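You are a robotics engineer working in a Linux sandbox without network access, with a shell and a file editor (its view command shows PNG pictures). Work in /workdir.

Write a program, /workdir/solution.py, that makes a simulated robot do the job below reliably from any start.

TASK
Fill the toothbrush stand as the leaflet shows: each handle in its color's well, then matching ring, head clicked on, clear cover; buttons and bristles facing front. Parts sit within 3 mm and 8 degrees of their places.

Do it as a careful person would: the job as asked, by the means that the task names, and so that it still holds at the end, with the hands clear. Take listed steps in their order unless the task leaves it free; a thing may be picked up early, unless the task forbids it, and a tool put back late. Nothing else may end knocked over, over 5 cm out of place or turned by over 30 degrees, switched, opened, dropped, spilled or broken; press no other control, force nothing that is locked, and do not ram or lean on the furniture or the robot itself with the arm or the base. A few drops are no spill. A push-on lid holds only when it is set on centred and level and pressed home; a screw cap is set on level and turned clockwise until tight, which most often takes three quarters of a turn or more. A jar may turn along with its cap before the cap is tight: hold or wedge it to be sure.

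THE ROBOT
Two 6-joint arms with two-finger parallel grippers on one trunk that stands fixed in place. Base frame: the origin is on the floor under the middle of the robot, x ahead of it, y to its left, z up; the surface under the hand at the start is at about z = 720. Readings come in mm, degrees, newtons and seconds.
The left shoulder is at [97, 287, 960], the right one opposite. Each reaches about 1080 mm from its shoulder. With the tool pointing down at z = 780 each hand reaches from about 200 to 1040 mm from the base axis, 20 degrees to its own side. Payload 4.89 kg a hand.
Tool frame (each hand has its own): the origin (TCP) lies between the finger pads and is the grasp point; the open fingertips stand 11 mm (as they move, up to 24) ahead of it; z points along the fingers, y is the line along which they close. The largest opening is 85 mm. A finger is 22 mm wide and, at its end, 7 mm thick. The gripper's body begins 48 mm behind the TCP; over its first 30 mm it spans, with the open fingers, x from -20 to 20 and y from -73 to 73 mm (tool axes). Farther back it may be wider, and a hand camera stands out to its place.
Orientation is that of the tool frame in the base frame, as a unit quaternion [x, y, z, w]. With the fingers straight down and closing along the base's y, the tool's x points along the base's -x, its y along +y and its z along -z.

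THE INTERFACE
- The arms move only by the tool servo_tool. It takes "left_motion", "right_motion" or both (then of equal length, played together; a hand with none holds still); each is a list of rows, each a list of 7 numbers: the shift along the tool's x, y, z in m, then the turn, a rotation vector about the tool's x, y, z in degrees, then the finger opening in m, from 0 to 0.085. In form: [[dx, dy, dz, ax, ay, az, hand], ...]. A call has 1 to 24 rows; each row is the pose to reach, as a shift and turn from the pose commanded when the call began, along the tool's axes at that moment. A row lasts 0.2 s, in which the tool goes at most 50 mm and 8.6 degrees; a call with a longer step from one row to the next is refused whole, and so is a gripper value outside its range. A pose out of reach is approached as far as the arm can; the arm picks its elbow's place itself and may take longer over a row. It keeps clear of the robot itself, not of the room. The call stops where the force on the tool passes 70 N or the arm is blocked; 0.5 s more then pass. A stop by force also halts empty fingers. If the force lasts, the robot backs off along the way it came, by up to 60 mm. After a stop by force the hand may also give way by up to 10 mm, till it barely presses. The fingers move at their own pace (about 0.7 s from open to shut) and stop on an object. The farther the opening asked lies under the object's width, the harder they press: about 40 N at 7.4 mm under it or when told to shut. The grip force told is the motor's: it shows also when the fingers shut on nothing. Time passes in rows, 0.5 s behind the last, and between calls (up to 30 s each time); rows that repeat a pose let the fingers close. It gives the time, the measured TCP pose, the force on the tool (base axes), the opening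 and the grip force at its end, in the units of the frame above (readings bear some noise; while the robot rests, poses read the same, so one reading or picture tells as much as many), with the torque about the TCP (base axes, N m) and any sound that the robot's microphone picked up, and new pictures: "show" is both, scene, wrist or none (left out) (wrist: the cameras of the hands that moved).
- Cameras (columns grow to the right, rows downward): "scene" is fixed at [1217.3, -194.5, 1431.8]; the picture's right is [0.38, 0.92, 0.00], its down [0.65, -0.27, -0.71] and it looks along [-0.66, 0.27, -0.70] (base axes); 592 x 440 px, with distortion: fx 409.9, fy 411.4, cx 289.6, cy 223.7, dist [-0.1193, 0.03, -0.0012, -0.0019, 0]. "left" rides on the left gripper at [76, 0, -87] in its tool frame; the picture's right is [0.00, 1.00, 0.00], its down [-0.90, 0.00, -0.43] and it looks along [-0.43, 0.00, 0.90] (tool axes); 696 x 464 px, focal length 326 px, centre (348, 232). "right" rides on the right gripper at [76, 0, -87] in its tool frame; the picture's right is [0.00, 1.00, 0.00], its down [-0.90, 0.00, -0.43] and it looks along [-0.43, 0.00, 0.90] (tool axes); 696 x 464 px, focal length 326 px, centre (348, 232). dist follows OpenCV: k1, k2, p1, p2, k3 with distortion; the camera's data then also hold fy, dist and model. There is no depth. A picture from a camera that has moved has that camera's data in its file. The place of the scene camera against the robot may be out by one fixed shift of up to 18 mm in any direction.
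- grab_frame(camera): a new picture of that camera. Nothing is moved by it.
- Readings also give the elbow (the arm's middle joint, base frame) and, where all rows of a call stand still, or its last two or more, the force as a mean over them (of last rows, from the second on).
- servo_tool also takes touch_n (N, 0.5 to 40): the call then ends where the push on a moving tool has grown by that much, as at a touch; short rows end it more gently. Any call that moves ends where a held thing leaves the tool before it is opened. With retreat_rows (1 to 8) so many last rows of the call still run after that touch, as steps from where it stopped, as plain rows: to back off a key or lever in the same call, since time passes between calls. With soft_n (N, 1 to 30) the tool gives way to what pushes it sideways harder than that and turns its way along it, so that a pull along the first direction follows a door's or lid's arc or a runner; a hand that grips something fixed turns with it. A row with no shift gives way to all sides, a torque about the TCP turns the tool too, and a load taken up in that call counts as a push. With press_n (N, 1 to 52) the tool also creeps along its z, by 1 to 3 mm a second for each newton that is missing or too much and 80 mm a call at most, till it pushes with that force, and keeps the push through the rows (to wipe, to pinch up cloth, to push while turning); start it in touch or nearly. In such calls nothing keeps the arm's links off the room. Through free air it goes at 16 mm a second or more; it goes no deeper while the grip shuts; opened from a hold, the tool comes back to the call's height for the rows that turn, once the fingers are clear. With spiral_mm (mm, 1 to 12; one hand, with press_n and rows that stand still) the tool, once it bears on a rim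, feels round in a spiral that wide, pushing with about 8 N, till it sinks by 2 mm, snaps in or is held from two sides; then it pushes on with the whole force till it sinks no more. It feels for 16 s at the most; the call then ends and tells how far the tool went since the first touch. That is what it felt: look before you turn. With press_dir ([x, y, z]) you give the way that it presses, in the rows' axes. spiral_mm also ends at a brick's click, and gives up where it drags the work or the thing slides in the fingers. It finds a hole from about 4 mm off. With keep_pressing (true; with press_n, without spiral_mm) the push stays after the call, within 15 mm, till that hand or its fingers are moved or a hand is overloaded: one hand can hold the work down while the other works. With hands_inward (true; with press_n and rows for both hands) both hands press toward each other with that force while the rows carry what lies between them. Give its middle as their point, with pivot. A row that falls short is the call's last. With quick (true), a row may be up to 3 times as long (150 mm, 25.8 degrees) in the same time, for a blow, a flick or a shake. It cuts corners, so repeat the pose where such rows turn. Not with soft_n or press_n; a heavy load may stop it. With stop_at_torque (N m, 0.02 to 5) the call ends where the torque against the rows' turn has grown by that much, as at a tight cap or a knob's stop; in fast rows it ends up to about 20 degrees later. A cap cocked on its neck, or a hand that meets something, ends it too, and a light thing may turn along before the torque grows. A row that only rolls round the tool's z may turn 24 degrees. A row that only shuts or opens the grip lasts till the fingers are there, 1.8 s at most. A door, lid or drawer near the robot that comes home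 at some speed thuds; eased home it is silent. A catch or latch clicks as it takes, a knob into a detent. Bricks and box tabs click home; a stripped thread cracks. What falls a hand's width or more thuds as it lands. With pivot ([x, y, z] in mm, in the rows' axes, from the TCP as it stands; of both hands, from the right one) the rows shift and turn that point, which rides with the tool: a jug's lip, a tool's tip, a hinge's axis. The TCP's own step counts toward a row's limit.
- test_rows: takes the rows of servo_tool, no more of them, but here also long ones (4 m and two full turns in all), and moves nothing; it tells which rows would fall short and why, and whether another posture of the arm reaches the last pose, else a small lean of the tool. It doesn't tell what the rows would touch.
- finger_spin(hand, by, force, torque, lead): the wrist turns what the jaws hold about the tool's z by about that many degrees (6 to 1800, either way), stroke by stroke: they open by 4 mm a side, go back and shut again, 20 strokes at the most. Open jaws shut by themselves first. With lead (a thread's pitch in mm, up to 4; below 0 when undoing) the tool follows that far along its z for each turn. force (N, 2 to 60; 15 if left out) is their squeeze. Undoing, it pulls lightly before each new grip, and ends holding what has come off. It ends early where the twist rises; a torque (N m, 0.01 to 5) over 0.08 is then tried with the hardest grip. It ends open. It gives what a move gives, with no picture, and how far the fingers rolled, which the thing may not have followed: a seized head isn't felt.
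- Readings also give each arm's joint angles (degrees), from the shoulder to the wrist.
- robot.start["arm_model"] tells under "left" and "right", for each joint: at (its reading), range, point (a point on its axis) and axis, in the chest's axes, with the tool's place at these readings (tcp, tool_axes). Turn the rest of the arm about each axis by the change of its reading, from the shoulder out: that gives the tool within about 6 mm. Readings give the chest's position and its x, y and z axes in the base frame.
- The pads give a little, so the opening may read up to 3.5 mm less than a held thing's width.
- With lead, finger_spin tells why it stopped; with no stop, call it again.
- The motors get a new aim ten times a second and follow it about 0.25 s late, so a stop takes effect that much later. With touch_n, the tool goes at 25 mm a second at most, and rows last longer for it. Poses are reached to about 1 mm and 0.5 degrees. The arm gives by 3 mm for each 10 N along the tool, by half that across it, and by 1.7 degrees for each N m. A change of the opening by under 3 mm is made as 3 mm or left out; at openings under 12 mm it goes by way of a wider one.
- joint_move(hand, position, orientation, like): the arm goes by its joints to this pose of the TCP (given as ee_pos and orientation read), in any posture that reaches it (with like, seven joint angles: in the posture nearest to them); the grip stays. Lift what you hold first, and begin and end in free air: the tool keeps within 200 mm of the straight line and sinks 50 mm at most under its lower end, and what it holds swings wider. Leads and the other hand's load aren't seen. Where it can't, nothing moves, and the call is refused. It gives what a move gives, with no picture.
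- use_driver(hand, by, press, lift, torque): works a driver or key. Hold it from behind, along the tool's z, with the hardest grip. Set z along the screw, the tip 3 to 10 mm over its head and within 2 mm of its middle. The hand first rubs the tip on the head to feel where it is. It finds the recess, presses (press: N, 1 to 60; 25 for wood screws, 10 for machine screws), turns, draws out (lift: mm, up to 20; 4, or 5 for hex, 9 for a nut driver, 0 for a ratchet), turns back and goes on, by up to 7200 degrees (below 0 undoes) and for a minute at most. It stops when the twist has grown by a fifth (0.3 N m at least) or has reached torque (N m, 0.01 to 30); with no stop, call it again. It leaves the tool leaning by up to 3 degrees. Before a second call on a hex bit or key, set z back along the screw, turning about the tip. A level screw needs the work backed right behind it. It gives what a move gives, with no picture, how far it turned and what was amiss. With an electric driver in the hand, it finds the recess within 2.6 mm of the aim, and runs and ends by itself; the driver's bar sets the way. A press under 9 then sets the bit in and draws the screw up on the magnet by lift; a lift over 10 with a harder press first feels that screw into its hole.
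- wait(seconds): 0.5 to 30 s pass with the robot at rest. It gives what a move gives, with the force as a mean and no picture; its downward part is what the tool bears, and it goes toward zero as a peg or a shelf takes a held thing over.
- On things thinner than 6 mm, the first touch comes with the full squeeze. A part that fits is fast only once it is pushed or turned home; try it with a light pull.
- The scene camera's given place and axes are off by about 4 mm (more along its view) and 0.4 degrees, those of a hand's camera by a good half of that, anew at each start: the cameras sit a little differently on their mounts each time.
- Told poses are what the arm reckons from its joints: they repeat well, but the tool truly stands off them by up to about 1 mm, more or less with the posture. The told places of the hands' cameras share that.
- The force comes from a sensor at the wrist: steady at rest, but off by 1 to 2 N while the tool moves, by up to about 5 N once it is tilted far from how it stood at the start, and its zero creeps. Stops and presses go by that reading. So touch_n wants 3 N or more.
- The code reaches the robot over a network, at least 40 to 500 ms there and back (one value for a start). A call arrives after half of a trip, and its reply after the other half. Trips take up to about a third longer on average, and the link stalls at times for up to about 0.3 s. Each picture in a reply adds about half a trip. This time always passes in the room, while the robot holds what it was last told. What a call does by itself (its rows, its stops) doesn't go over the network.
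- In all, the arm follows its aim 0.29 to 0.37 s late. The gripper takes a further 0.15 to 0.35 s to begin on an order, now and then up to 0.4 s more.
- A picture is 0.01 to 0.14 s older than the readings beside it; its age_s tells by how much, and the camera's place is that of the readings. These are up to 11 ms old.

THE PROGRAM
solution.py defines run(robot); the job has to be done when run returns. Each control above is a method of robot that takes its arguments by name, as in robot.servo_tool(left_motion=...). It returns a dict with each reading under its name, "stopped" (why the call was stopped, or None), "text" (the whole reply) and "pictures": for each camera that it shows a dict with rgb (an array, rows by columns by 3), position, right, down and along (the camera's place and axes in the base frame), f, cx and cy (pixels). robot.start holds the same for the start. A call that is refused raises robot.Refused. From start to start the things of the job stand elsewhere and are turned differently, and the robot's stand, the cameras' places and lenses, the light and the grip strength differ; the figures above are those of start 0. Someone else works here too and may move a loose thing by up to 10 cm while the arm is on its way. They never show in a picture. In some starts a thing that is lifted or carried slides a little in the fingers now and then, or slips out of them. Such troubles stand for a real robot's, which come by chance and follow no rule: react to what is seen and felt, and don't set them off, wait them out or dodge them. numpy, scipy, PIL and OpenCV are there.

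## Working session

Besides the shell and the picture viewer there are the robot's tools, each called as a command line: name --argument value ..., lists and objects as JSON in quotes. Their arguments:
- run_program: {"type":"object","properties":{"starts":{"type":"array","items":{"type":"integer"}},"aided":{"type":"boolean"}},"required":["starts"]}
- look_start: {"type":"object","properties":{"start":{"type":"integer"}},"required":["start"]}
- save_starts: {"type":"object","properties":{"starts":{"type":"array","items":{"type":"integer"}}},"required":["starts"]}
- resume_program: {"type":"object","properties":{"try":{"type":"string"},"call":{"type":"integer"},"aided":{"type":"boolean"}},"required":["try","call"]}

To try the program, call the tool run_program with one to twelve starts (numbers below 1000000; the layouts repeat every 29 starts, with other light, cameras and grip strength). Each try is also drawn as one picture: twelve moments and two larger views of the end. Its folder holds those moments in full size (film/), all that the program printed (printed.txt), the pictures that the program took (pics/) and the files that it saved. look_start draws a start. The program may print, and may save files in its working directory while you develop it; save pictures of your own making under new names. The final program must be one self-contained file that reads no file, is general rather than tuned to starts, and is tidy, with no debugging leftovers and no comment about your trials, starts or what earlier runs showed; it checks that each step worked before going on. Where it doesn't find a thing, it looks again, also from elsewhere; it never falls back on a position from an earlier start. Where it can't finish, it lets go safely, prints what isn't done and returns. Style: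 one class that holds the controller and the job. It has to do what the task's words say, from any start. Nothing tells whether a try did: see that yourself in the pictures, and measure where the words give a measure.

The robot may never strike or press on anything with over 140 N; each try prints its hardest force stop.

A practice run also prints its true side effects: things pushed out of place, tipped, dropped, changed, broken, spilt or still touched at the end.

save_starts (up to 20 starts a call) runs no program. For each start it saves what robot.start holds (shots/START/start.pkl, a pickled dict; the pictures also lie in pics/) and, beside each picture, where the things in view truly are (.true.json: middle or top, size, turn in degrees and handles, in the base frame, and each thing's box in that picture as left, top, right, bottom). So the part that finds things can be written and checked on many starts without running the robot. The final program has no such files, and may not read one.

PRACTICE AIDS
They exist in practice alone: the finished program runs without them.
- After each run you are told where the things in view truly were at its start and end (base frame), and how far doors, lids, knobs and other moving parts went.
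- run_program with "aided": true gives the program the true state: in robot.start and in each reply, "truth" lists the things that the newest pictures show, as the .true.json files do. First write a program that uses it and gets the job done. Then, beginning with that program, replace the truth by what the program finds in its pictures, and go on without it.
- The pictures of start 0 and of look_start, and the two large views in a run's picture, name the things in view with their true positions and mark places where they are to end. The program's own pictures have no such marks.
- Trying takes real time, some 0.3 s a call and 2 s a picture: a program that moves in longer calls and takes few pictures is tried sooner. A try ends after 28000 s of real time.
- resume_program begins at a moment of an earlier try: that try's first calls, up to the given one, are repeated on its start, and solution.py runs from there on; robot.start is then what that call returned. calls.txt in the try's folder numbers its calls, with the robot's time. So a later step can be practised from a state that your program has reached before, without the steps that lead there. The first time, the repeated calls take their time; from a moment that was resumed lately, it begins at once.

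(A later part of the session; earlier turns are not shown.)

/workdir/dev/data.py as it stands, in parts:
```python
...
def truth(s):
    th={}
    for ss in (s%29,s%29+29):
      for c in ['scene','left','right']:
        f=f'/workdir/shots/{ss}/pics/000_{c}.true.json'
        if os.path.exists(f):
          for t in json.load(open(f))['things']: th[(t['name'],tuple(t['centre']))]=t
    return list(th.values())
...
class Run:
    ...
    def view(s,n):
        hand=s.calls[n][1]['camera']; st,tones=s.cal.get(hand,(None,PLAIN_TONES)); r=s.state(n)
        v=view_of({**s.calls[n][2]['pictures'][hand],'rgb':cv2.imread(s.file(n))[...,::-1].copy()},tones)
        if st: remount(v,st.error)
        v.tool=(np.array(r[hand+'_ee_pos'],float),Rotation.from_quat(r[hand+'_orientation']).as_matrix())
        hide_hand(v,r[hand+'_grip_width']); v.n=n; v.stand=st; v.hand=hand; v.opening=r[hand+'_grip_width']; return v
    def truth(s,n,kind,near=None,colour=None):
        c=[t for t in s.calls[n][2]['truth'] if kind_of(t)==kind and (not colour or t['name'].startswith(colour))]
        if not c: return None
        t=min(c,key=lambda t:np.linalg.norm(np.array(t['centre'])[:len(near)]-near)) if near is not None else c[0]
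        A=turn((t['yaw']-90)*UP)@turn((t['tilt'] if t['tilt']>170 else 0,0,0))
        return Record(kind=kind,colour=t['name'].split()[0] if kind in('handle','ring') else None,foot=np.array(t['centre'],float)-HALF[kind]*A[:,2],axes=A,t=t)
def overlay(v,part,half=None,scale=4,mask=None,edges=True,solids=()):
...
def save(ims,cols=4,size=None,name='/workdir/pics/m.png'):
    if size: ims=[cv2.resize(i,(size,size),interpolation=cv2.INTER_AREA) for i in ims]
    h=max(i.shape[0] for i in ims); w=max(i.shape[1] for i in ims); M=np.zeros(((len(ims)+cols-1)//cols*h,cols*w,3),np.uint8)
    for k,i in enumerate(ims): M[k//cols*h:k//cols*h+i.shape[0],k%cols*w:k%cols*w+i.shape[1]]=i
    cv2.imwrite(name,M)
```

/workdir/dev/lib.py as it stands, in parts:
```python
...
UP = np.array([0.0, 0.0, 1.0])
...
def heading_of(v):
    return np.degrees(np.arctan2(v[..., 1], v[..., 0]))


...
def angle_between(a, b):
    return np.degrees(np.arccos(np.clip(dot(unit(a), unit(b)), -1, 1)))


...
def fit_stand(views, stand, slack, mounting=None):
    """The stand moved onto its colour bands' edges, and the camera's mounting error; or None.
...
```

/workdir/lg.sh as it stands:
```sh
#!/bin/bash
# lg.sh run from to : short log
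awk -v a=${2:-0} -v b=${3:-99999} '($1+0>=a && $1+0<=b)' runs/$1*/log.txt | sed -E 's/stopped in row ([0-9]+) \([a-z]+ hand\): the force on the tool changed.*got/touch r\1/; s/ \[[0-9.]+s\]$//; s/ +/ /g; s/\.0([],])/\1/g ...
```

```bash
cd /workdir && tail -3 runs/014_start0/log.txt && ./lg.sh 014 | cut -c1-200 | head -220
```

```text
 607 fill  -> True [0.7s]
 609 real 1653
 609 end t=1051.7
 2 find_stand () -> True
 18 fit_stand () -> <stand [679.78 113.75 769.73] 0.11 [-1.72 -1.48 -0.95 -0.05 -0.22 -0.29]>
 23 ! touch r13 None at [679.6, 113.7, 790.9] F[-0.2, 0, 0.7]
 25 feel_stand () -> 765.84
 25 fit_stand () -> <stand [679.77 113.75 765.84] 0.06 [-1.67 -3.16 2.56 -0.05 -0.24 -0.25]>
 25 calibrate () -> None
 41 fit_stand () -> <stand [679.96 112.86 765.89] -0.97 [-1.54 0.18 -0.48 -0.14 -0.42 0.99]>
 45 ! touch r11 None at [680.1, 112.8, 790] F[0.5, -0.4, 0.4]
 47 feel_stand () -> 764.94
 47 fit_stand () -> <stand [679.96 112.86 764.94] -0.99 [-1.52 -0.23 0.38 -0.14 -0.42 1.01]>
 47 calibrate () -> None
 64 fit_stand () -> <stand [679.5 112.48 764.94] -0.82 []>
 64 survey () -> None
 <pink handle 880.5,113.1,801.4 y-30.0 T0.0@0> TRUE [880, 118, 803] y-30.0 T0 d[ 0.5 -4.9 -1.6]
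 <blue handle 478,122.9,801.4 y54.0 T0.0@0> TRUE [480, 118, 803] y40.0 T0 d[-2. 4.9 -1.6]
 <yellow handle 954.9,112.4,801.4 y42.0 T0.0@0> TRUE [955, 118, 803] y60.0 T0 d[-0.1 -5.6 -1.6]
 <green handle 408.6,119.7,801.4 y-54.0 T0.0@0> TRUE [405, 118, 803] y-55.0 T0 d[ 3.6 1.7 -1.6]
 < cover 979.3,-21.5,773.9 y90.0 T0.0@0> TRUE [982, -15, 775] y59.0 T0 d[-2.7 -6.5 -1.1]
 < cover 838.5,162.6,773.9 y90.0 T0.0@0> TRUE [838, 169, 775] y101.0 T0 d[ 0.5 -6.4 -1.1]
 < cover 439.1,220,761.9 y90.0 T0.0@0> TRUE [435, 213, 763] y174.0 T0 d[ 4.1 7. -1.1]
 < cover 362.7,205.1,761.9 y90.0 T0.0@0> TRUE [359, 198, 763] y30.0 T0 d[ 3.7 7.1 -1.1]
 < head 767.7,10.2,766.9 y90.0 T0.0@0> TRUE [770, 13, 768] y55.0 T0 d[-2.3 -2.8 -1.1]
 < head 709.1,11.5,766.9 y90.0 T0.0@0> TRUE [710, 12, 768] y10.0 T0 d[-0.9 -0.5 -1.1]
 < head 648.3,13.6,766.9 y90.0 T0.0@0> TRUE [650, 13, 768] y-40.0 T0 d[-1.7 0.6 -1.1]
 < head 589.5,15.5,766.9 y90.0 T0.0@0> TRUE [590, 13, 768] y25.0 T0 d[-0.5 2.5 -1.1]
 <pink ring 418.1,-49.4,739.4 y-78.7 T48.7@11> TRUE [418, -52, 736] y-86.0 T0 d[0.1 2.6 3.4]
 <blue ring 830.6,-141.5,722.9 y90.0 T0.0@0> TRUE [836, -139, 724] y175.0 T0 d[-5.4 -2.5 -1.1]
 <yellow ring 343.2,120.4,725.4 y86.7 T20.6@-122> TRUE [342, 115, 724] y-77.0 T0 d[1.2 5.4 1.4]
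 <green ring 812.3,-40.6,734.9 y90.0 T0.0@0> TRUE [815, -37, 736] y0.0 T0 d[-2.7 -3.6 -1.1]
 64 > fill (handle pink) t=144
 66 travel ([827.77 42.03 882.03]) -> False
 69 best_body () -> <pink handle 881.4,118.5,801.4 y-30.0 T0.0@0> TRUE [880, 118, 803] y-30.0 T0 d[ 1.4 0.5 -1.6]
 69 measured ((v66 v69)) -> (<pink handle 880.7,118.2,801.2 y-31.0 T0.0@-64> 0.59) TRUE [880, 118, 803] y-30.0 T0 d[ 0.7 0.2 -1.8]
 69 plan () -> <plan left c4 pos[ 0. 0. 111.45] tilt0 cam-0 trueTrue well pink>
 73 fit_part ((v73)) -> (<pink handle 879.8,117.7,801.2 y-31.0 T0.0@-66> 0.93) TRUE [880, 118, 803] y-30.0 T0 d[-0.2 -0.3 -1.8]
 84 fit_part ((v84)) -> (<pink handle 587.3,114.5,859.5 y-0.8 T0.8@-98> 0.83) TRUE [587, 114, 861] y0.0 T0 d[ 0.3 0.5 -1.5]
 84 fit_stand () -> <stand [680.09 111.3 764.94] -0.99 []>
 84 aim () -> None nominal <pink handle 587.2,114.6,860.0 y-0.8 T0.4@-80> TRUE [587, 114, 861] y0.0 T0 d[ 0.2 0.6 -1. ] goal [587.1 112.9 736.94]
 89 lower () -> -0.75 at [587.1 113.6 848.1] F[-0.1 0. 2. ] grip 26.9 39.8
 91 put () -> True
 95 measured ((v93 v95)) -> (<pink handle 587.3,112.7,807.1 y-0.5 T0.6@41> 0.60) TRUE [588, 113, 809] y1.0 T0 d[-0.7 -0.3 -1.9]
 95 > fill (handle blue) t=204
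 99 best_body () -> <blue handle 481.1,118.5,801.4 y30.0 T0.0@0> TRUE [480, 118, 803] y40.0 T0 d[ 1.1 0.5 -1.6]
 99 measured ((v97 v99)) -> (<blue handle 479.9,118.1,801.5 y38.6 T0.1@56> 0.80) TRUE [480, 118, 803] y40.0 T0 d[-0.1 0.1 -1.5]
 99 plan () -> <plan left c11 pos[ 0. 0. 111.45] tilt0 cam-30 trueTrue well blue>
 102 fit_part ((v102)) -> (<blue handle 480,117.7,801.5 y38.7 T0.1@57> 0.75) TRUE [480, 118, 803] y40.0 T0 d[ 0. -0.3 -1.5]
 113 fit_part ((v113)) -> (<blue handle 649.6,113.8,859.3 y-0.8 T0.5@-122> 0.44) TRUE [649, 114, 861] y0.0 T0 d[ 0.6 -0.2 -1.7]
 113 fit_stand () -> <stand [680.29 112.37 764.94] -0.98 []>
 113 aim () -> None nominal <blue handle 649.3,113.8,859.7 y-0.8 T0.2@-45> TRUE [649, 114, 861] y0.0 T0 d[ 0.3 -0.2 -1.3] goal [649.29 112.9 736.94]
 118 lower () -> -0.28 at [649.2 112.7 849.1] F[-0.5 -0.1 3.2] grip 26.9 39.9
 120 put () -> True
 124 measured ((v122 v124)) -> (<blue handle 649.2,112.4,807.1 y-0.7 T0.6@26> 0.64) TRUE [650, 113, 809] y1.0 T0 d[-0.8 -0.6 -1.9]
 124 > fill (handle yellow) t=249
 128 best_body () -> <yellow handle 954.2,119.8,801.4 y66.0 T0.0@0> TRUE [955, 118, 803] y60.0 T0 d[-0.8 1.8 -1.6]
 128 measured ((v126 v128)) -> (<yellow handle 954.8,117.2,801.3 y61.9 T0.0@-25> 0.76) TRUE [955, 118, 803] y60.0 T0 d[-0.2 -0.8 -1.7]
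 128 plan () -> <plan left c20 pos[ -2.61 0.7 111.09] tilt15 cam-15 trueTrue well yellow>
 131 fit_part ((v131)) -> (<yellow handle 955.6,117.4,801.3 y61.9 T0.0@-26> 0.95) TRUE [955, 118, 803] y60.0 T0 d[ 0.6 -0.6 -1.7]
 142 fit_part ((v142)) -> (<yellow handle 711.4,112.1,859.9 y-1.1 T0.5@149> 0.45) TRUE [712, 113, 861] y-3.0 T0 d[-0.6 -0.9 -1.1]
 142 fit_stand () -> <stand [680.47 113.18 764.94] -0.94 []>
 142 aim () -> None nominal <yellow handle 711.3,111.6,859.6 y-1.1 T0.4@124> TRUE [712, 113, 861] y-3.0 T0 d[-0.7 -1.4 -1.4] goal [711.46 112.67 736.94]
 148 lower () -> -0.03 at [712.1 114.7 848.7] F[-2.4 0.2 2.9] grip 26.3 39.5
 150 put () -> True
 154 measured ((v152 v154)) -> (<yellow handle 711.3,112.5,806.9 y-4.7 T0.5@41> 0.63) TRUE [712, 113, 809] y-3.0 T0 d[-0.7 -0.5 -2.1]
 154 > fill (handle green) t=295
 158 best_body () -> <green handle 437.3,124.8,793.8 y-4.7 T39.5@-174> TRUE [405, 118, 803] y-55.0 T0 d[32.3 6.8 -9.2]
 158 measured ((v156 v158)) -> (<green handle 435,124.4,798.4 y54.7 T32.6@-174> 0.17) TRUE [405, 118, 803] y-55.0 T0 d[30. 6.4 -4.6]
 158 measure () -> False
 179 fit_stand () -> None
 179 fit_stand () -> None
 179 survey () -> None
 <green handle 406,122.6,801.4 y174.0 T0.0@0> TRUE [405, 118, 803] y-55.0 T0 d[ 1. 4.6 -1.6]
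 < cover 978.2,-18.8,773.9 y90.0 T0.0@0> TRUE [982, -15, 775] y59.0 T0 d[-3.8 -3.8 -1.1]
 < cover 837.5,164.7,773.9 y90.0 T0.0@0> TRUE [838, 169, 775] y101.0 T0 d[-0.5 -4.3 -1.1]
 < cover 438.4,215.9,761.9 y90.0 T0.0@0> TRUE [435, 213, 763] y174.0 T0 d[ 3.4 2.9 -1.1]
 < cover 361.1,200.2,761.9 y90.0 T0.0@0> TRUE [359, 198, 763] y30.0 T0 d[ 2.1 2.2 -1.1]
 < head 707.8,11,766.9 y90.0 T0.0@0> TRUE [710, 12, 768] y10.0 T0 d[-2.2 -1. -1.1]
 < head 647.9,11.7,766.9 y90.0 T0.0@0> TRUE [650, 13, 768] y-40.0 T0 d[-2.1 -1.3 -1.1]
 < head 765.6,12.5,766.9 y90.0 T0.0@0> TRUE [770, 13, 768] y55.0 T0 d[-4.4 -0.5 -1.1]
 < head 587.2,14.4,766.9 y90.0 T0.0@0> TRUE [590, 13, 768] y25.0 T0 d[-2.8 1.4 -1.1]
 <pink ring 413.7,-50.2,734.9 y90.0 T0.0@0> TRUE [418, -52, 736] y-86.0 T0 d[-4.3 1.8 -1.1]
 <blue ring 831.5,-144,722.9 y90.0 T0.0@0> TRUE [836, -139, 724] y175.0 T0 d[-4.5 -5. -1.1]
 <yellow ring 342.1,118.6,722.9 y90.0 T0.0@0> TRUE [342, 115, 724] y-77.0 T0 d[ 0.1 3.6 -1.1]
 <green ring 812.1,-40.3,734.9 y90.0 T0.0@0> TRUE [815, -37, 736] y0.0 T0 d[-2.9 -3.3 -1.1]
 183 best_body () -> <green handle 404.8,118.9,801.4 y-66.0 T0.0@0> TRUE [405, 118, 803] y-55.0 T0 d[-0.2 0.9 -1.6]
 183 measured ((v181 v183)) -> (<green handle 405.1,119,801.4 y-60.8 T0.0@162> 0.84) TRUE [405, 118, 803] y-55.0 T0 d[ 0.1 1. -1.6]
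 183 plan () -> <plan left c8 pos[ 0. 0. 111.45] tilt0 cam-30 trueTrue well green>
 186 fit_part ((v186)) -> (<green handle 404.4,118,801.4 y-60.8 T0.0@159> 0.59) TRUE [405, 118, 803] y-55.0 T0 d[-0.6 -0. -1.6]
 198 fit_part ((v198)) -> (<green handle 773.6,111.8,860.1 y-0.9 T0.4@-106> 0.44) TRUE [773, 112, 861] y5.0 T0 d[ 0.6 -0.2 -0.9]
 198 fit_stand () -> <stand [680. 114.49 764.94] -0.98 []>
 198 aim () -> None nominal <green handle 773,111.8,860.2 y-0.9 T0.2@96> TRUE [773, 112, 861] y5.0 T0 d[ 0. -0.2 -0.8] goal [772.98 112.9 736.94]
 201 lower () -> -0.26 at [772.7 113.2 848. ] F[-0.5 -0.4 3.2] grip 26.3 39.8
 203 put () -> True
 207 measured ((v205 v207)) -> (<green handle 772.1,112.8,807.3 y2.9 T0.4@12> 0.70) TRUE [773, 113, 809] y4.0 T0 d[-0.9 -0.2 -1.7]
 207 > fill (ring pink) t=404
 211 best_body () -> <pink ring 417.1,-51.4,734.9 y90.0 T0.0@0> TRUE [418, -52, 736] y-86.0 T0 d[-0.9 0.6 -1.1]
 211 bore_reversed () -> -0.37
 211 measured ((v209 v211)) -> (<pink ring 417.4,-52.1,735.1 y90.0 T0.0@73> 0.91) TRUE [418, -52, 736] y-86.0 T0 d[-0.6 -0.1 -0.9]
 211 plan () -> <plan left c0 pos[ 0. 0. 26.35] tilt0 cam135 trueTrue well pink>
 214 fit_part ((v214)) -> (<pink ring 418.3,-51.6,735.1 y90.0 T0.0@76> 0.98) TRUE [418, -52, 736] y-86.0 T0 d[ 0.3 0.4 -0.9]
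 225 fit_part ((v225)) -> (<pink handle 587.1,112.9,807.1 y-0.5 T0.6@41> 0.61) TRUE [588, 113, 809] y1.0 T0 d[-0.9 -0.1 -1.9]
 225 aim () -> None nominal <pink ring 587.5,111.8,907.2 y118.6 T0.2@-70> TRUE [588, 112, 908] y-54.0 T0 d[-0.5 -0.2 -0.8] goal [587.45 113.18 851.94]
 231 ! touch r8 None at [587.7, 113.4, 878.2] F[0.5, -0.5, 0.5]
 231 lower () -> -0.08 at [587.7 113.4 878.2] F[ 0.5 -0.5 0.5] grip 20.4 22.5
 233 put () -> True
 237 measured ((v235 v237)) -> (<pink ring 586.9,114.2,857.6 y119.0 T0.0@-68> 0.29) TRUE [588, 113, 857] y-53.0 T0 d[-1.1 1.2 0.6]
 237 > fill (ring blue) t=454
 242 best_body () -> <blue ring 836.1,-138.5,722.9 y90.0 T0.0@0> TRUE [836, -139, 724] y175.0 T0 d[ 0.1 0.5 -1.1]
 242 bore_reversed () -> -0.36
 242 measured ((v239 v242)) -> (<blue ring 837.1,-139.4,723.1 y90.0 T0.0@102> 0.69) TRUE [836, -139, 724] y175.0 T0 d[ 1.1 -0.4 -0.9]
 242 plan () -> <plan left c21 pos[ 0.01 -0.01 27.14] tilt15 cam150 trueTrue well blue>
 245 fit_part ((v245)) -> (<blue ring 836.7,-138.8,723.1 y90.0 T0.0@102> 0.98) TRUE [836, -139, 724] y175.0 T0 d[ 0.7 0.2 -0.9]
 256 fit_part ((v256)) -> (<blue handle 649,113.4,807.1 y-0.7 T0.6@26> 0.79) TRUE [650, 113, 809] y1.0 T0 d[-1. 0.4 -1.9]
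 256 aim () -> None nominal <blue ring 649.5,112.4,907.6 y103.9 T0.3@-1> TRUE [650, 112, 909] y-170.0 T0 d[-0.5 0.4 -1.4] goal [649.44 113.55 851.94]
 262 ! touch r8 None at [650.9, 113.1, 879.4] F[-0.6, -0.2, 1.3]
 262 lower () -> 0.20 at [650.9 113.1 879.4] F[-0.6 -0.2 1.3] grip 20.7 23.3
 264 put () -> True
 268 measured ((v266 v268)) -> (<blue ring 649.4,113.8,857.5 y104.0 T0.0@5> 0.31) TRUE [650, 113, 857] y-168.0 T0 d[-0.6 0.8 0.5]
 268 > fill (ring yellow) t=505
 272 best_body () -> <yellow ring 342.3,115.5,722.9 y90.0 T0.0@0> TRUE [342, 115, 724] y-77.0 T0 d[ 0.3 0.5 -1.1]
 272 bore_reversed () -> -0.33
 272 measured ((v270 v272)) -> (<yellow ring 342.9,115.9,723.3 y90.0 T0.0@-29> 0.86) TRUE [342, 115, 724] y-77.0 T0 d[ 0.9 0.9 -0.7]
 272 plan () -> <plan left c3 pos[ 0. 0. 26.35] tilt0 cam165 trueTrue well yellow>
 275 fit_part ((v275)) -> (<yellow ring 342.2,115.4,723.3 y90.0 T0.0@-26> 0.98) TRUE [342, 115, 724] y-77.0 T0 d[ 0.2 0.4 -0.7]
 286 fit_part ((v286)) -> (<yellow handle 711.3,112.8,806.9 y-4.7 T0.5@41> 0.63) TRUE [712, 113, 809] y-3.0 T0 d[-0.7 -0.2 -2.1]
 286 aim () -> None nominal <yellow ring 712.2,113.1,906.3 y89.1 T0.2@130> TRUE [712, 113, 907] y-78.0 T0 d[ 0.2 0.1 -0.7] goal [711.64 113.03 851.94]
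 292 ! touch r8 None at [711.3, 112.9, 879.1] F[0.4, -0.1, 1.4]
 292 lower () -> 0.17 at [711.3 112.9 879.1] F[ 0.4 -0.1 1.4] grip 20.7 23.2
 294 put () -> True
 298 measured ((v296 v298)) -> (<yellow ring 711.9,113.8,857.3 y89.0 T0.1@-38> 0.34) TRUE [712, 113, 857] y-79.0 T0 d[-0.1 0.8 0.3]
 298 > fill (ring green) t=552
 302 best_body () -> <green ring 815.4,-37.1,734.9 y90.0 T0.0@0> TRUE [815, -37, 736] y0.0 T0 d[ 0.4 -0.1 -1.1]
 302 bore_reversed () -> -0.34
 302 measured ((v300 v302)) -> (<green ring 816,-37,735.3 y90.0 T0.0@36> 0.86) TRUE [815, -37, 736] y0.0 T0 d[ 1. -0. -0.7]
 302 plan () -> <plan left c0 pos[ 0. 0. 26.35] tilt0 cam165 trueTrue well green>
 305 fit_part ((v305)) -> (<green ring 815.1,-36.7,735.3 y90.0 T0.0@38> 0.98) TRUE [815, -37, 736] y0.0 T0 d[ 0.1 0.3 -0.7]
 316 fit_part ((v316)) -> (<green handle 772,113.3,807.3 y2.9 T0.4@12> 0.66) TRUE [773, 113, 809] y4.0 T0 d[-1. 0.3 -1.7]
 316 aim () -> None nominal <green ring 772.2,112.9,906.5 y89.0 T0.2@119> TRUE [772, 113, 907] y-1.0 T0 d[ 0.2 -0.1 -0.5] goal [772.34 113.4 851.94]
 322 ! touch r8 None at [772.6, 113.3, 878.6] F[0.7, -0.1, 1]
 322 lower () -> 0.20 at [772.6 113.3 878.6] F[ 0.7 -0.1 1. ] grip 21.3 23.1
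 324 put () -> True
 328 measured ((v326 v328)) -> (<green ring 772.8,114,857.1 y89.0 T0.1@-123> 0.33) TRUE [773, 113, 857] y-2.0 T0 d[-0.2 1. 0.1]
 328 > fill (head pink) t=598
 332 best_body () -> < head 590,14.3,766.9 y90.0 T0.0@0> TRUE [590, 13, 768] y25.0 T0 d[ 0. 1.3 -1.1]
 332 measured ((v330 v332)) -> (< head 590.3,13.4,766.9 y25.0 T0.1@17> 0.80) TRUE [590, 13, 768] y25.0 T0 d[ 0.3 0.4 -1.1]
 332 plan () -> <plan left c10 pos[ 0. 0. 31.07] tilt0 cam15 trueTrue well pink>
 337 fit_part ((v337)) -> (< head 590.1,12.8,766.9 y25.0 T0.1@15> 0.94) TRUE [590, 13, 768] y25.0 T0 d[ 0.1 -0.2 -1.1]
 348 fit_part ((v348)) -> (<pink handle 587.3,112.9,807.1 y-0.5 T0.6@41> 0.73) TRUE [588, 113, 809] y1.0 T0 d[-0.7 -0.1 -1.9]
 348 aim () -> None nominal < head 587.2,113.3,938.7 y-0.8 T0.2@58> TRUE [587, 113, 940] y-1.0 T0 d[ 0.2 0.3 -1.3] goal [587.74 113.3 859.94]
 354 ! touch r5 None at [588.3, 113.2, 903.3] F[0.9, -0.8, -0.9]
 354 lower () -> 12.17 at [588.3 113.2 903.3] F[ 0.9 -0.8 -0.9] grip 13.2 40.0
 361 ! None snap at [588.7, 112.8, 891.5] F[-0.6, -0.8, 20.8]
 362 click () -> True at [587.7 113.4 891.3] F[-0.5 -0.9 5. ] grip 12.9 40.1
 364 put () -> True
 368 measured ((v366 v368)) -> (< head 586.1,112.9,896.5 y-4.5 T0.6@-135> 0.82) TRUE [587, 113, 897] y-2.0 T1 d[-0.9 -0.1 -0.5]
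 368 > fill (head blue) t=659
 372 best_body () -> < head 649.3,12,766.9 y90.0 T0.0@0> TRUE [650, 13, 768] y-40.0 T0 d[-0.7 -1. -1.1]
 372 measured ((v370 v372)) -> (< head 649.5,13,767.1 y-41.2 T0.0@64> 0.87) TRUE [650, 13, 768] y-40.0 T0 d[-0.5 -0. -0.9]
 372 plan () -> <plan left c11 pos[ 0. 0. 31.07] tilt0 cam-30 trueTrue well blue>
 375 fit_part ((v375)) -> (< head 649.4,13,767.1 y-41.2 T0.0@65> 0.93) TRUE [650, 13, 768] y-40.0 T0 d[-0.6 -0. -0.9]
 386 fit_part ((v386)) -> (<blue handle 649.6,112.7,807.1 y-0.6 T0.6@26> 0.72) TRUE [650, 113, 809] y1.0 T0 d[-0.4 -0.3 -1.9]
 386 aim () -> None nominal < head 651,113.5,939.0 y-1.4 T0.4@-13> TRUE [651, 114, 940] y-2.0 T1 d[-0. -0.5 -1. ] goal [650.09 112.97 859.94]
 388 ! touch r5 None at [650, 112.4, 902.5] F[0.9, 0, -1]
 388 lower () -> 11.70 at [650. 112.4 902.5] F[ 0.9 0. -1. ] grip 13.2 39.8
 397 ! None snap at [651.2, 111.6, 891.1] F[-1.9, 0, 29.7]
 399 click () -> True at [650.5 112.7 891.2] F[0.7 0. 3.3] grip 13.2 39.7
 401 put () -> True
 405 measured ((v403 v405)) -> (< head 648.3,112.8,896.6 y-3.8 T0.7@-160> 0.79) TRUE [649, 112, 897] y-3.0 T1 d[-0.7 0.8 -0.4]
 405 > fill (head yellow) t=710
 409 best_body () -> < head 708.8,14,766.9 y90.0 T0.0@0> TRUE [710, 12, 768] y10.0 T0 d[-1.2 2. -1.1]
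 409 measured ((v407 v409)) -> (< head 709.3,12.7,766.9 y9.3 T0.0@29> 0.90) TRUE [710, 12, 768] y10.0 T0 d[-0.7 0.7 -1.1]
 409 plan () -> <plan left c17 pos[ 0. 0. 31.07] tilt0 cam45 trueTrue well yellow>
 412 fit_part ((v412)) -> (< head 710,12.8,766.9 y9.3 T0.0@28> 0.86) TRUE [710, 12, 768] y10.0 T0 d[-0. 0.8 -1.1]
 422 fit_part ((v422)) -> (<yellow handle 711.5,112.6,806.9 y-4.7 T0.5@41> 0.74) TRUE [712, 113, 809] y-3.0 T0 d[-0.5 -0.4 -2.1]
 422 aim () -> None nominal < head 712.7,113.2,938.5 y-0.9 T0.3@10> TRUE [713, 113, 940] y0.0 T1 d[-0.3 0.2 -1.5] goal [711.8 112.89 859.94]
 428 ! touch r5 None at [711.8, 112.8, 903.3] F[0.6, 0.1, -0.1]
 428 lower () -> 12.08 at [711.8 112.8 903.3] F[ 0.6 0.1 -0.1] grip 15.1 39.5
 436 ! None snap at [713.1, 112, 891.4] F[-1.7, 0.8, 22]
 438 click () -> True at [712.1 112.6 891.4] F[0.1 0. 3.3] grip 15.1 39.0
 440 put () -> True
 444 measured ((v442 v444)) -> (< head 711,112.5,896.3 y-0.4 T0.4@151> 0.84) TRUE [711, 113, 897] y0.0 T1 d[-0. -0.5 -0.7]
 444 > fill (head green) t=763
 448 best_body () -> < head 768.3,12.1,766.9 y90.0 T0.0@0> TRUE [770, 13, 768] y55.0 T0 d[-1.7 -0.9 -1.1]
 448 measured ((v446 v448)) -> (< head 769.5,12.5,766.8 y52.3 T0.0@40> 0.93) TRUE [770, 13, 768] y55.0 T0 d[-0.5 -0.5 -1.2]
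 448 plan () -> <plan left c13 pos[ 0. 0. 31.07] tilt0 cam-45 trueTrue well green>
 451 fit_part ((v451)) -> (< head 769.8,12.6,766.8 y52.3 T0.0@42> 0.99) TRUE [770, 13, 768] y55.0 T0 d[-0.2 -0.4 -1.2]
 462 fit_part ((v462)) -> (<green handle 772.3,112.8,807.3 y3.0 T0.4@12> 0.68) TRUE [773, 113, 809] y4.0 T0 d[-0.7 -0.2 -1.7]
 462 aim () -> None nominal < head 772,113.2,939.0 y-0.9 T0.0@-163> TRUE [772, 113, 940] y2.0 T0 d[ 0. 0.2 -1. ] goal [772.64 112.85 859.94]
 468 ! touch r5 None at [772.5, 113.3, 903.1] F[-0.3, -0.3, -1.3]
 468 lower () -> 11.78 at [772.5 113.3 903.1] F[-0.3 -0.3 -1.3] grip 15.7 39.2
 476 ! None snap at [773.6, 112.8, 891.3] F[-0.7, -0.3, 19.4]
 478 click () -> True at [772.3 113.1 891.3] F[ 0.5 -0.8 2.8] grip 15.7 38.7
 480 put () -> True
 484 measured ((v482 v484)) -> (< head 772.4,112.9,896.0 y1.0 T0.5@87> 0.90) TRUE [773, 113, 897] y2.0 T0 d[-0.6 -0.1 -1. ]
 484 > fill (cover pink) t=819
 489 best_body () -> < cover 435,213.9,761.9 y90.0 T0.0@0> TRUE [435, 213, 763] y174.0 T0 d[-0. 0.9 -1.1]
 489 rim_seen () -> -1.13
 489 rim_seen () -> 68.18
 489 measured ((v487 v489)) -> (< cover 435.8,213.4,761.9 y90.0 T0.0@-135> 0.75) TRUE [435, 213, 763] y174.0 T0 d[ 0.8 0.4 -1.1]
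 489 plan () -> <plan left c0 pos[ 0. 0. 75.49] tilt0 cam165 trueTrue well pink>
 492 fit_part ((v492)) -> (< cover 434.8,213.5,761.9 y90.0 T0.0@-140> 0.72) TRUE [435, 213, 763] y174.0 T0 d[-0.2 0.5 -1.1]
 503 fit_part ((v503)) -> (< cover 588.2,114.9,1000.1 y89.3 T0.7@80> 0.82) TRUE [589, 114, 1001] y173.0 T1 d[-0.8 0.9 -0.9]
 503 fit_part ((v503)) -> (<pink handle 587.2,113.1,807.1 y-0.5 T0.6@42> 0.52) TRUE [587, 113, 809] y1.0 T0 d[ 0.2 0.1 -1.9]
 503 aim () -> None nominal < cover 587.9,114.3,1000.2 y89.3 T0.3@62> TRUE [589, 114, 1001] y173.0 T1 d[-1.1 0.3 -0.8] goal [587.5 113.42 851.94]
 505 ! touch r19 None at [587.2, 112.5, 927.3] F[0.6, 0.3, 0.8]
 505 lower () -> -0.23 at [587.2 112.5 927.3] F[0.6 0.3 0.8] grip 26.3 17.9
 507 put () -> True
 511 measured ((v509 v511)) -> (< cover 588,113.4,894.3 y89.0 T1.1@128> 0.76) TRUE [588, 113, 896] y173.0 T0 d[ 0. 0.4 -1.7]
 511 > fill (cover blue) t=869
 515 best_body () -> < cover 837.5,168.2,773.9 y90.0 T0.0@0> TRUE [838, 169, 775] y101.0 T0 d[-0.5 -0.8 -1.1]
 515 rim_seen () -> -3.80
 515 rim_seen () -> 69.17
 515 measured ((v513 v515)) -> (< cover 838.7,169,773.8 y90.0 T0.0@94> 0.83) TRUE [838, 169, 775] y101.0 T0 d[ 0.7 -0. -1.2]
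 515 plan () -> <plan left c0 pos[ 0. 0. 75.49] tilt0 cam165 trueTrue well blue>
 518 fit_part ((v518)) -> (< cover 838.1,168.9,773.8 y90.0 T0.0@93> 0.74) TRUE [838, 169, 775] y101.0 T0 d[ 0.1 -0.1 -1.2]
 526 fit_part ((v526)) -> (< cover 650.4,112.9,999.8 y88.8 T0.3@47> 0.75) TRUE [650, 113, 1001] y100.0 T0 d[ 0.4 -0.1 -1.2]
 526 fit_part ((v526)) -> (<blue handle 649.4,112.7,807.1 y-0.6 T0.6@26> 0.61) TRUE [649, 113, 809] y0.0 T0 d[ 0.4 -0.3 -1.9]
 526 aim () -> None nominal < cover 650.3,112.8,1000.4 y88.8 T0.4@-9> TRUE [650, 113, 1001] y100.0 T0 d[ 0.3 -0.2 -0.6] goal [649.75 112.94 851.94]
 532 ! touch r19 None at [649.9, 112.7, 927.9] F[0.8, -0.6, 0.8]
 532 lower () -> -0.41 at [649.9 112.7 927.9] F[ 0.8 -0.6 0.8] grip 26.3 18.3
 534 put () -> True
```

View /workdir/runs/014_start0/film.png

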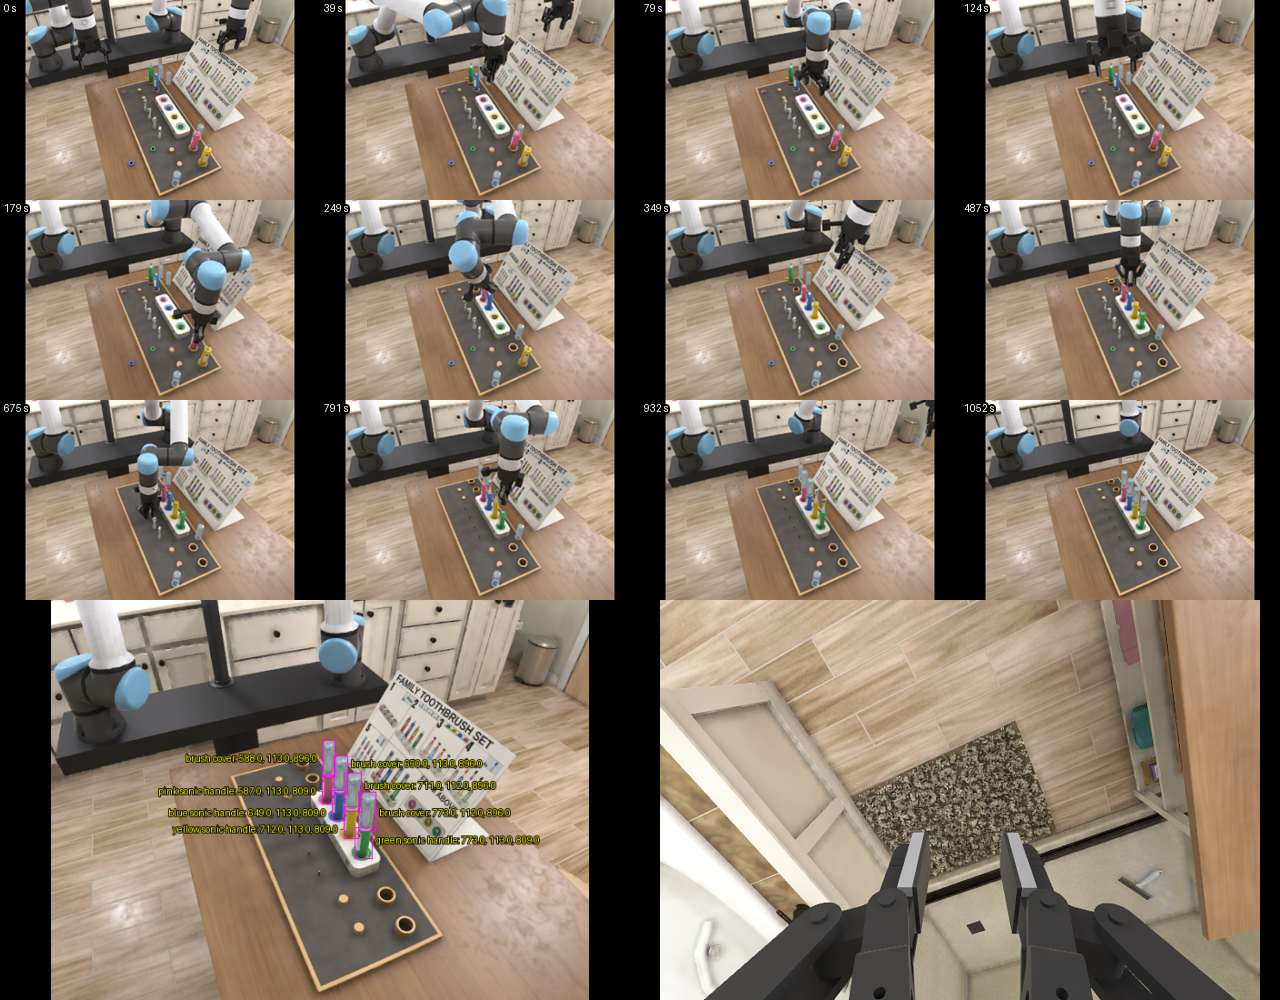

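```bash
cd /workdir && ./lg.sh 014 535 | cut -c1-200 | grep -v -E 'best_body|rim_seen|fill ->'; cat dev/data.py; grep -o '\[[0-9.]*s\]$' runs/014_start0/log.txt | wc -l; grep -E 'fill  ->|survey|calibrate|find_stand' runs/014_start0/log.txt | grep -o '\[[0-9.]*s\]' | tr -d '[]s' | paste -sd' '
```

```text
 538 measured ((v536 v538)) -> (< cover 649.7,114.2,894.3 y89.0 T0.2@-75> 0.84) TRUE [650, 113, 896] y99.0 T0 d[-0.3 1.2 -1.7]
 538 > fill (cover yellow) t=916
 543 measured ((v540 v543)) -> (< cover 982.2,-14.8,774.0 y90.0 T0.0@-113> 0.80) TRUE [982, -15, 775] y59.0 T0 d[ 0.2 0.2 -1. ]
 543 plan () -> <plan right c30 pos[-4.58 -1.23 74.22] tilt30 cam-165 trueTrue well yellow>
 550 measured ((v548 v550)) -> (< cover 981.9,-14,775.3 y90.0 T0.0@84> 0.92) TRUE [982, -15, 775] y59.0 T0 d[-0.1 1. 0.3]
 550 plan () -> <plan right c30 pos[-4.58 -1.23 74.22] tilt30 cam-165 trueTrue well yellow>
 553 fit_part ((v553)) -> (< cover 981.4,-14.4,775.3 y90.0 T0.0@88> 0.92) TRUE [982, -15, 775] y59.0 T0 d[-0.6 0.6 0.3]
 564 fit_part ((v564)) -> (< cover 712.9,112.5,1000.7 y75.2 T0.7@-165> 0.62) TRUE [712, 112, 1000] y44.0 T0 d[0.9 0.5 0.7]
 564 fit_part ((v564)) -> (<yellow handle 711.6,112.9,806.9 y-4.7 T0.5@41> 0.82) TRUE [712, 113, 809] y-3.0 T0 d[-0.4 -0.1 -2.1]
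 564 aim () -> None nominal < cover 711.6,111.8,1000.3 y75.2 T0.4@-128> TRUE [712, 112, 1000] y44.0 T0 d[-0.4 -0.2 0.3] goal [711.92 113.18 852.84]
 570 lower () -> 0.17 at [707. 112.2 926.9] F[-0.6 -0.8 4.5] grip 26.3 18.0
 572 put () -> True
 576 measured ((v574 v576)) -> (< cover 710.6,113.7,896.3 y75.1 T0.1@110> 0.92) TRUE [711, 112, 896] y43.0 T0 d[-0.4 1.7 0.3]
 576 > fill (cover green) t=991
 581 measured ((v579 v581)) -> (< cover 358.4,199.2,763.3 y90.0 T0.0@154> 0.67) TRUE [359, 198, 763] y30.0 T0 d[-0.6 1.2 0.3]
 581 plan () -> <plan right c5 pos[-0.62 -1.07 75.41] tilt8 cam-120 trueTrue well green>
 584 fit_part ((v584)) -> (< cover 358.4,199,763.3 y90.0 T0.0@158> 0.60) TRUE [359, 198, 763] y30.0 T0 d[-0.6 1. 0.3]
 595 fit_part ((v595)) -> (< cover 772,114.4,999.2 y60.2 T0.4@-98> 0.81) TRUE [772, 113, 1000] y0.0 T1 d[ 0. 1.4 -0.8]
 595 fit_part ((v595)) -> (<green handle 772.3,113.3,807.3 y3.0 T0.4@12> 0.51) TRUE [773, 113, 809] y4.0 T0 d[-0.7 0.3 -1.7]
 595 aim () -> None nominal < cover 772.9,113.3,1000.1 y60.2 T0.2@-82> TRUE [772, 113, 1000] y0.0 T1 d[0.9 0.3 0.1] goal [772.62 113.39 852.84]
 601 ! touch r19 None at [772, 111.5, 928.4] F[0.1, -0.2, 1.5]
 601 lower () -> -0.28 at [772. 111.5 928.4] F[ 0.1 -0.2 1.5] grip 26.0 18.1
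 603 put () -> True
 607 measured ((v605 v607)) -> (< cover 771.9,113,896.6 y60.1 T0.3@158> 0.83) TRUE [773, 112, 896] y0.0 T0 d[-1.1 1. 0.6]
 609 real 1653
 609 end t=1051.7
import sys,pickle,json,time,glob,os,re; sys.path.insert(0,'/workdir/dev')
from lib import *
np.set_printoptions(precision=2,suppress=True,linewidth=220)
CAMAX=np.array([[0,1,0],[-0.903,0,-0.4297],[-0.4297,0,0.903]]).T
def pic(f):
    c=json.load(open(f.replace('.png','.json'))); c['rgb']=cv2.imread(f)[...,::-1].copy(); return c
def truth(s):
    th={}
    for ss in (s%29,s%29+29):
      for c in ['scene','left','right']:
        f=f'/workdir/shots/{ss}/pics/000_{c}.true.json'
        if os.path.exists(f):
          for t in json.load(open(f))['things']: th[(t['name'],tuple(t['centre']))]=t
    return list(th.values())
def kind_of(t):
    return next((k for k in ('handle','ring','head','cover','leaflet') if k in t['name']),None)
def true_stand(s):
    g=[t for t in truth(s) if t['name']=='green sonic handle'][0]
    yaw=g['yaw']+55; o=np.array(g['centre'])+turn(yaw*UP)@[275,-5,0]
    return stand_at([o[0],o[1],766,yaw])
def wrist(f,white=PLAIN_TONES,error=None,opening=85):
    v=view_of(pic(f),white)
    A=Rotation.from_matrix(v.told_axes@CAMAX.T).as_matrix(); v.tool=(v.told_position-A@CAMERA_PLACE,A)
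    if error is not None: remount(v,error)
    hide_hand(v,opening); return v
def survey_files(d):
    return [f for f in sorted(glob.glob(d+'/pics/*t.png')) if '/000_' not in f]
def start_of(d): return int(re.search(r'start(\d+)',d).group(1))
SURVEYS=sorted(glob.glob('/workdir/runs/01[12]_start*'),key=start_of)
def load_survey(d,files=None):
    s=start_of(d); views=[wrist(f) for f in files or survey_files(d)]
    tones=tones_of(views,true_stand(s))
    for v in views: balance(v,tones)
    return s,views,fit_stand(views,true_stand(s),(20,20,0,5),MOUNTING_SLACK)
def middle_of(p):
    return p.foot+p.axes[:,2]*{'handle':70.5,'ring':4,'head':36,'cover':43}[p.kind]
def match(p,th):
    c=[t for t in th if kind_of(t)==p.kind and (not p.colour or t['name'].startswith(p.colour))]
    return min(c,key=lambda t:np.linalg.norm(t['centre']-middle_of(p))) if c else None
WANTED=[('handle',c) for c in COLOURS]+[('cover',None)]*4+[('head',None)]*4+[('ring',c) for c in COLOURS]
HALF={'handle':71.0,'ring':4,'head':36,'cover':43}
class Run:
    def __init__(s,name):
        s.d=glob.glob(f'/workdir/runs/{name}*')[0]; s.calls=pickle.load(open(s.d+'/calls.pkl','rb')); s.cal={}
        s.shots=[n for n,c in enumerate(s.calls) if c[0]=='grab_frame']
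        if os.path.exists(s.d+'/hands.pkl'):
            s.cal={n:(st,t) for n,st,t in pickle.load(open(s.d+'/hands.pkl','rb')) if st}; return
        for hand in ('left','right'):
            ns=[n for n in s.shots if s.calls[n][1]['camera']==hand][:5]
            vs=[s.view(n) for n in ns]; st=spot_stand(vs,0.06) if len(vs)>2 else None
            if st:
                tones=tones_of(vs,st)
                for v in vs: balance(v,tones)
                st=fit_stand(vs,st,(20,20,20,10),(6,6,6,1.5,1.5,1.5))
                if st: s.cal[hand]=(st,tones)
    def state(s,n):
        return next(c[2] for c in s.calls[n::-1] if 'left_ee_pos' in c[2] and c[0]!='grab_frame')
    def file(s,n):
        fs=sorted((f for f in glob.glob(s.d+'/pics/*t.png') if '/000_' not in f),key=lambda f:int(os.path.basename(f).split('_')[0]))
        return fs[len(fs)-len(s.shots)+s.shots.index(n)]
    def view(s,n):
        hand=s.calls[n][1]['camera']; st,tones=s.cal.get(hand,(None,PLAIN_TONES)); r=s.state(n)
        v=view_of({**s.calls[n][2]['pictures'][hand],'rgb':cv2.imread(s.file(n))[...,::-1].copy()},tones)
        if st: remount(v,st.error)
        v.tool=(np.array(r[hand+'_ee_pos'],float),Rotation.from_quat(r[hand+'_orientation']).as_matrix())
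        hide_hand(v,r[hand+'_grip_width']); v.n=n; v.stand=st; v.hand=hand; v.opening=r[hand+'_grip_width']; return v
    def truth(s,n,kind,near=None,colour=None):
        c=[t for t in s.calls[n][2]['truth'] if kind_of(t)==kind and (not colour or t['name'].startswith(colour))]
        if not c: return None
        t=min(c,key=lambda t:np.linalg.norm(np.array(t['centre'])[:len(near)]-near)) if near is not None else c[0]
        A=turn((t['yaw']-90)*UP)@turn((t['tilt'] if t['tilt']>170 else 0,0,0))
        return Record(kind=kind,colour=t['name'].split()[0] if kind in('handle','ring') else None,foot=np.array(t['centre'],float)-HALF[kind]*A[:,2],axes=A,t=t)
def overlay(v,part,half=None,scale=4,mask=None,edges=True,solids=()):
    img=np.zeros_like(v.free); rims=shade(v,part,img); allp=np.vstack([p for _,p in rims])
    c=(allp.min(0)+allp.max(0))/2; half=half or int((allp.max(0)-allp.min(0)).max()/2+12)
    x0,y0=(c-half).astype(int)
    src=v.rgb if mask is None else np.repeat(mask_of(v,mask)[...,None]*255,3,-1)
    M=np.float32([[scale,0,-x0*scale+(scale-1)/2],[0,scale,-y0*scale+(scale-1)/2]])
    im=cv2.warpAffine(np.uint8(src[...,::-1]),M,(int(2*half*scale),)*2,flags=cv2.INTER_CUBIC)
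    T=lambda p:(p@M[:,:2].T+M[:,2])
    if edges is not None:
      for _,p in rims: cv2.polylines(im,[np.int32(T(p)*8)],False,(0,0,255),1,cv2.LINE_AA,3)
    if edges:
        e=outline_edges(v,part,np.zeros_like(v.free),list(solids),3)
        for p in T(e.pixels): cv2.circle(im,(int(p[0]),int(p[1])),1,(0,255,0),-1)
    cv2.putText(im,str(getattr(v,'n','')),(3,12),0,0.45,(0,255,255),1)
    return im
def save(ims,cols=4,size=None,name='/workdir/pics/m.png'):
    if size: ims=[cv2.resize(i,(size,size),interpolation=cv2.INTER_AREA) for i in ims]
    h=max(i.shape[0] for i in ims); w=max(i.shape[1] for i in ims); M=np.zeros(((len(ims)+cols-1)//cols*h,cols*w,3),np.uint8)
    for k,i in enumerate(ims): M[k//cols*h:k//cols*h+i.shape[0],k%cols*w:k%cols*w+i.shape[1]]=i
    cv2.imwrite(name,M)
277
0.2 0.6 0.6 0.7 0.8 0.6 6.1 0.6 0.6 0.6 0.5 0.9 1.1 1.4 1.2 0.6 1.1 1.3 0.7
```

```bash
cd /workdir && cat > dev/t1.py <<'E'
from data import *
r=Run('014')
ims=[]
for n in (156,158,181,183):
    v=r.view(n); t=r.truth(n,'handle',colour='green')
    ims+= [overlay(v,t,half=130,scale=1.5,edges=False),overlay(v,t,half=130,scale=1.5,edges=None,mask='green')]
save(ims,4)
E
cd dev && python t1.py
```

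```text
(no output)
```

View /workdir/pics/m.png

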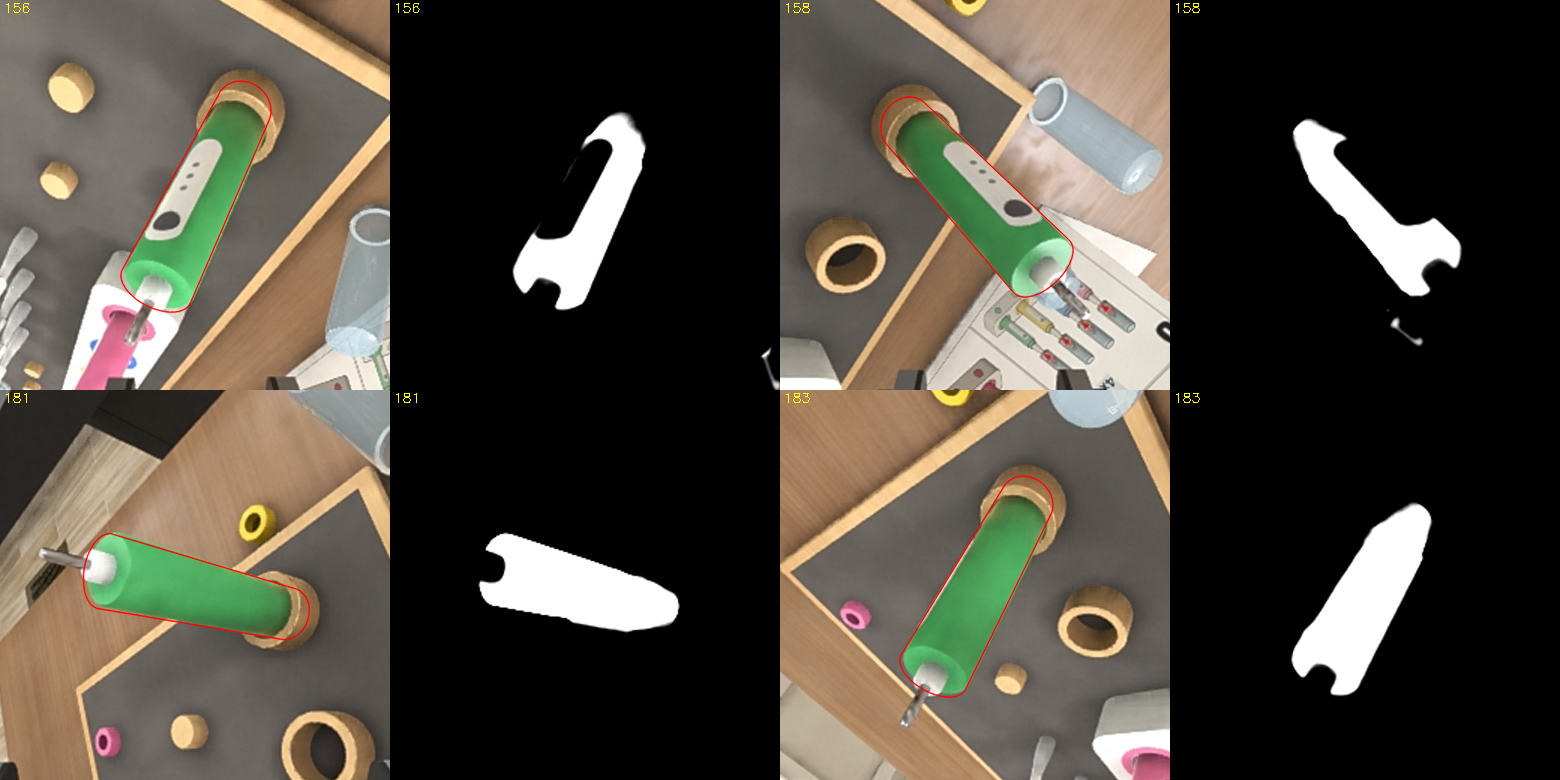

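```bash
cd /workdir && cat > dev/t2.py <<'E'
from data import *
r=Run('014')
for hand in ('left','right'):
    ns=[n for n in r.shots if r.calls[n][1]['camera']==hand]
    vs=[r.view(n) for n in ns[:6]]; st=r.cal[hand][0]
    print(hand,ns[:14],[round(angle_between(v.tool[1][:,2],-UP)) for v in vs])
    for sl in [(6,6,6,1.5,1.5,1.5),(3,3,3,.5,.5,.5),(3,3,3,.3,.3,.3),(2,2,2,.2,.2,.2),(2,2,2,.1,.1,.1)]:
        s=fit_stand(vs,st,(5,5,0,2),sl); print(sl,s.origin,round(heading_of(s.axes[:,0]),2),s.error)
    if hand=='left':
        v2=vs+[r.view(n) for n in ns[6:13]]
        s=fit_stand(v2,st,(5,5,0,2),(3,3,3,.3,.3,.3)); print('with survey',s.origin,round(heading_of(s.axes[:,0]),2),s.error)
        for extra in ([6,9],[7,8],[10,12]):
          v2=vs+[r.view(ns[i]) for i in extra]
          s=fit_stand(v2,st,(5,5,0,2),(3,3,3,.3,.3,.3)); print('with',extra,s.origin,round(heading_of(s.axes[:,0]),2),s.error)
E
cd dev && python t2.py
```

```text
left [30, 32, 34, 36, 38, 41, 50, 52, 54, 58, 60, 62, 64, 66] [0, 0, 0, 0, 0, 0]
(6, 6, 6, 1.5, 1.5, 1.5) [679.96 112.86 764.94] -1.0 [-1.51 -0.22  0.38 -0.14 -0.43  1.02]
(3, 3, 3, 0.5, 0.5, 0.5) [679.98 112.86 764.94] -0.16 [-2.62 -0.18  0.4  -0.13 -0.07  0.26]
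(3, 3, 3, 0.3, 0.3, 0.3) [679.98 112.86 764.94] -0.0 [-2.83 -0.16  0.41 -0.13  0.    0.12]
(2, 2, 2, 0.2, 0.2, 0.2) [679.98 112.86 764.94] 0.03 [-2.85 -0.14  0.41 -0.13  0.01  0.08]
(2, 2, 2, 0.1, 0.1, 0.1) [679.99 112.86 764.94] 0.08 [-2.87 -0.04  0.43 -0.11  0.03  0.03]
with survey [679.95 112.85 764.94] -0.05 [-3.36 -0.2   0.38 -0.14  0.1   0.2 ]
with [6, 9] [679.97 112.85 764.94] 0.02 [-2.9  -0.27  0.39 -0.15  0.02  0.1 ]
with [7, 8] [680.   112.85 764.94] -0.03 [-3.14 -0.18  0.46 -0.13  0.06  0.16]
with [10, 12] [679.96 112.85 764.94] -0.06 [-3.29 -0.05  0.38 -0.11  0.08  0.2 ]
right [4, 7, 10, 12, 15, 18, 548, 550, 553, 564, 574, 576, 579, 581] [0, 0, 0, 0, 0, 0]
(6, 6, 6, 1.5, 1.5, 1.5) [679.77 113.75 765.84] 0.05 [-1.65 -3.16  2.56 -0.05 -0.24 -0.24]
(3, 3, 3, 0.5, 0.5, 0.5) [679.77 113.75 765.84] -0.07 [-1.49 -3.15  2.55 -0.05 -0.3  -0.13]
(3, 3, 3, 0.3, 0.3, 0.3) [679.77 113.75 765.84] -0.06 [-1.53 -3.15  2.55 -0.05 -0.29 -0.13]
(2, 2, 2, 0.2, 0.2, 0.2) [679.77 113.75 765.84] -0.07 [-1.56 -3.11  2.54 -0.04 -0.28 -0.12]
(2, 2, 2, 0.1, 0.1, 0.1) [679.77 113.75 765.84] -0.07 [-1.81 -3.08  2.54 -0.04 -0.24 -0.11]
```

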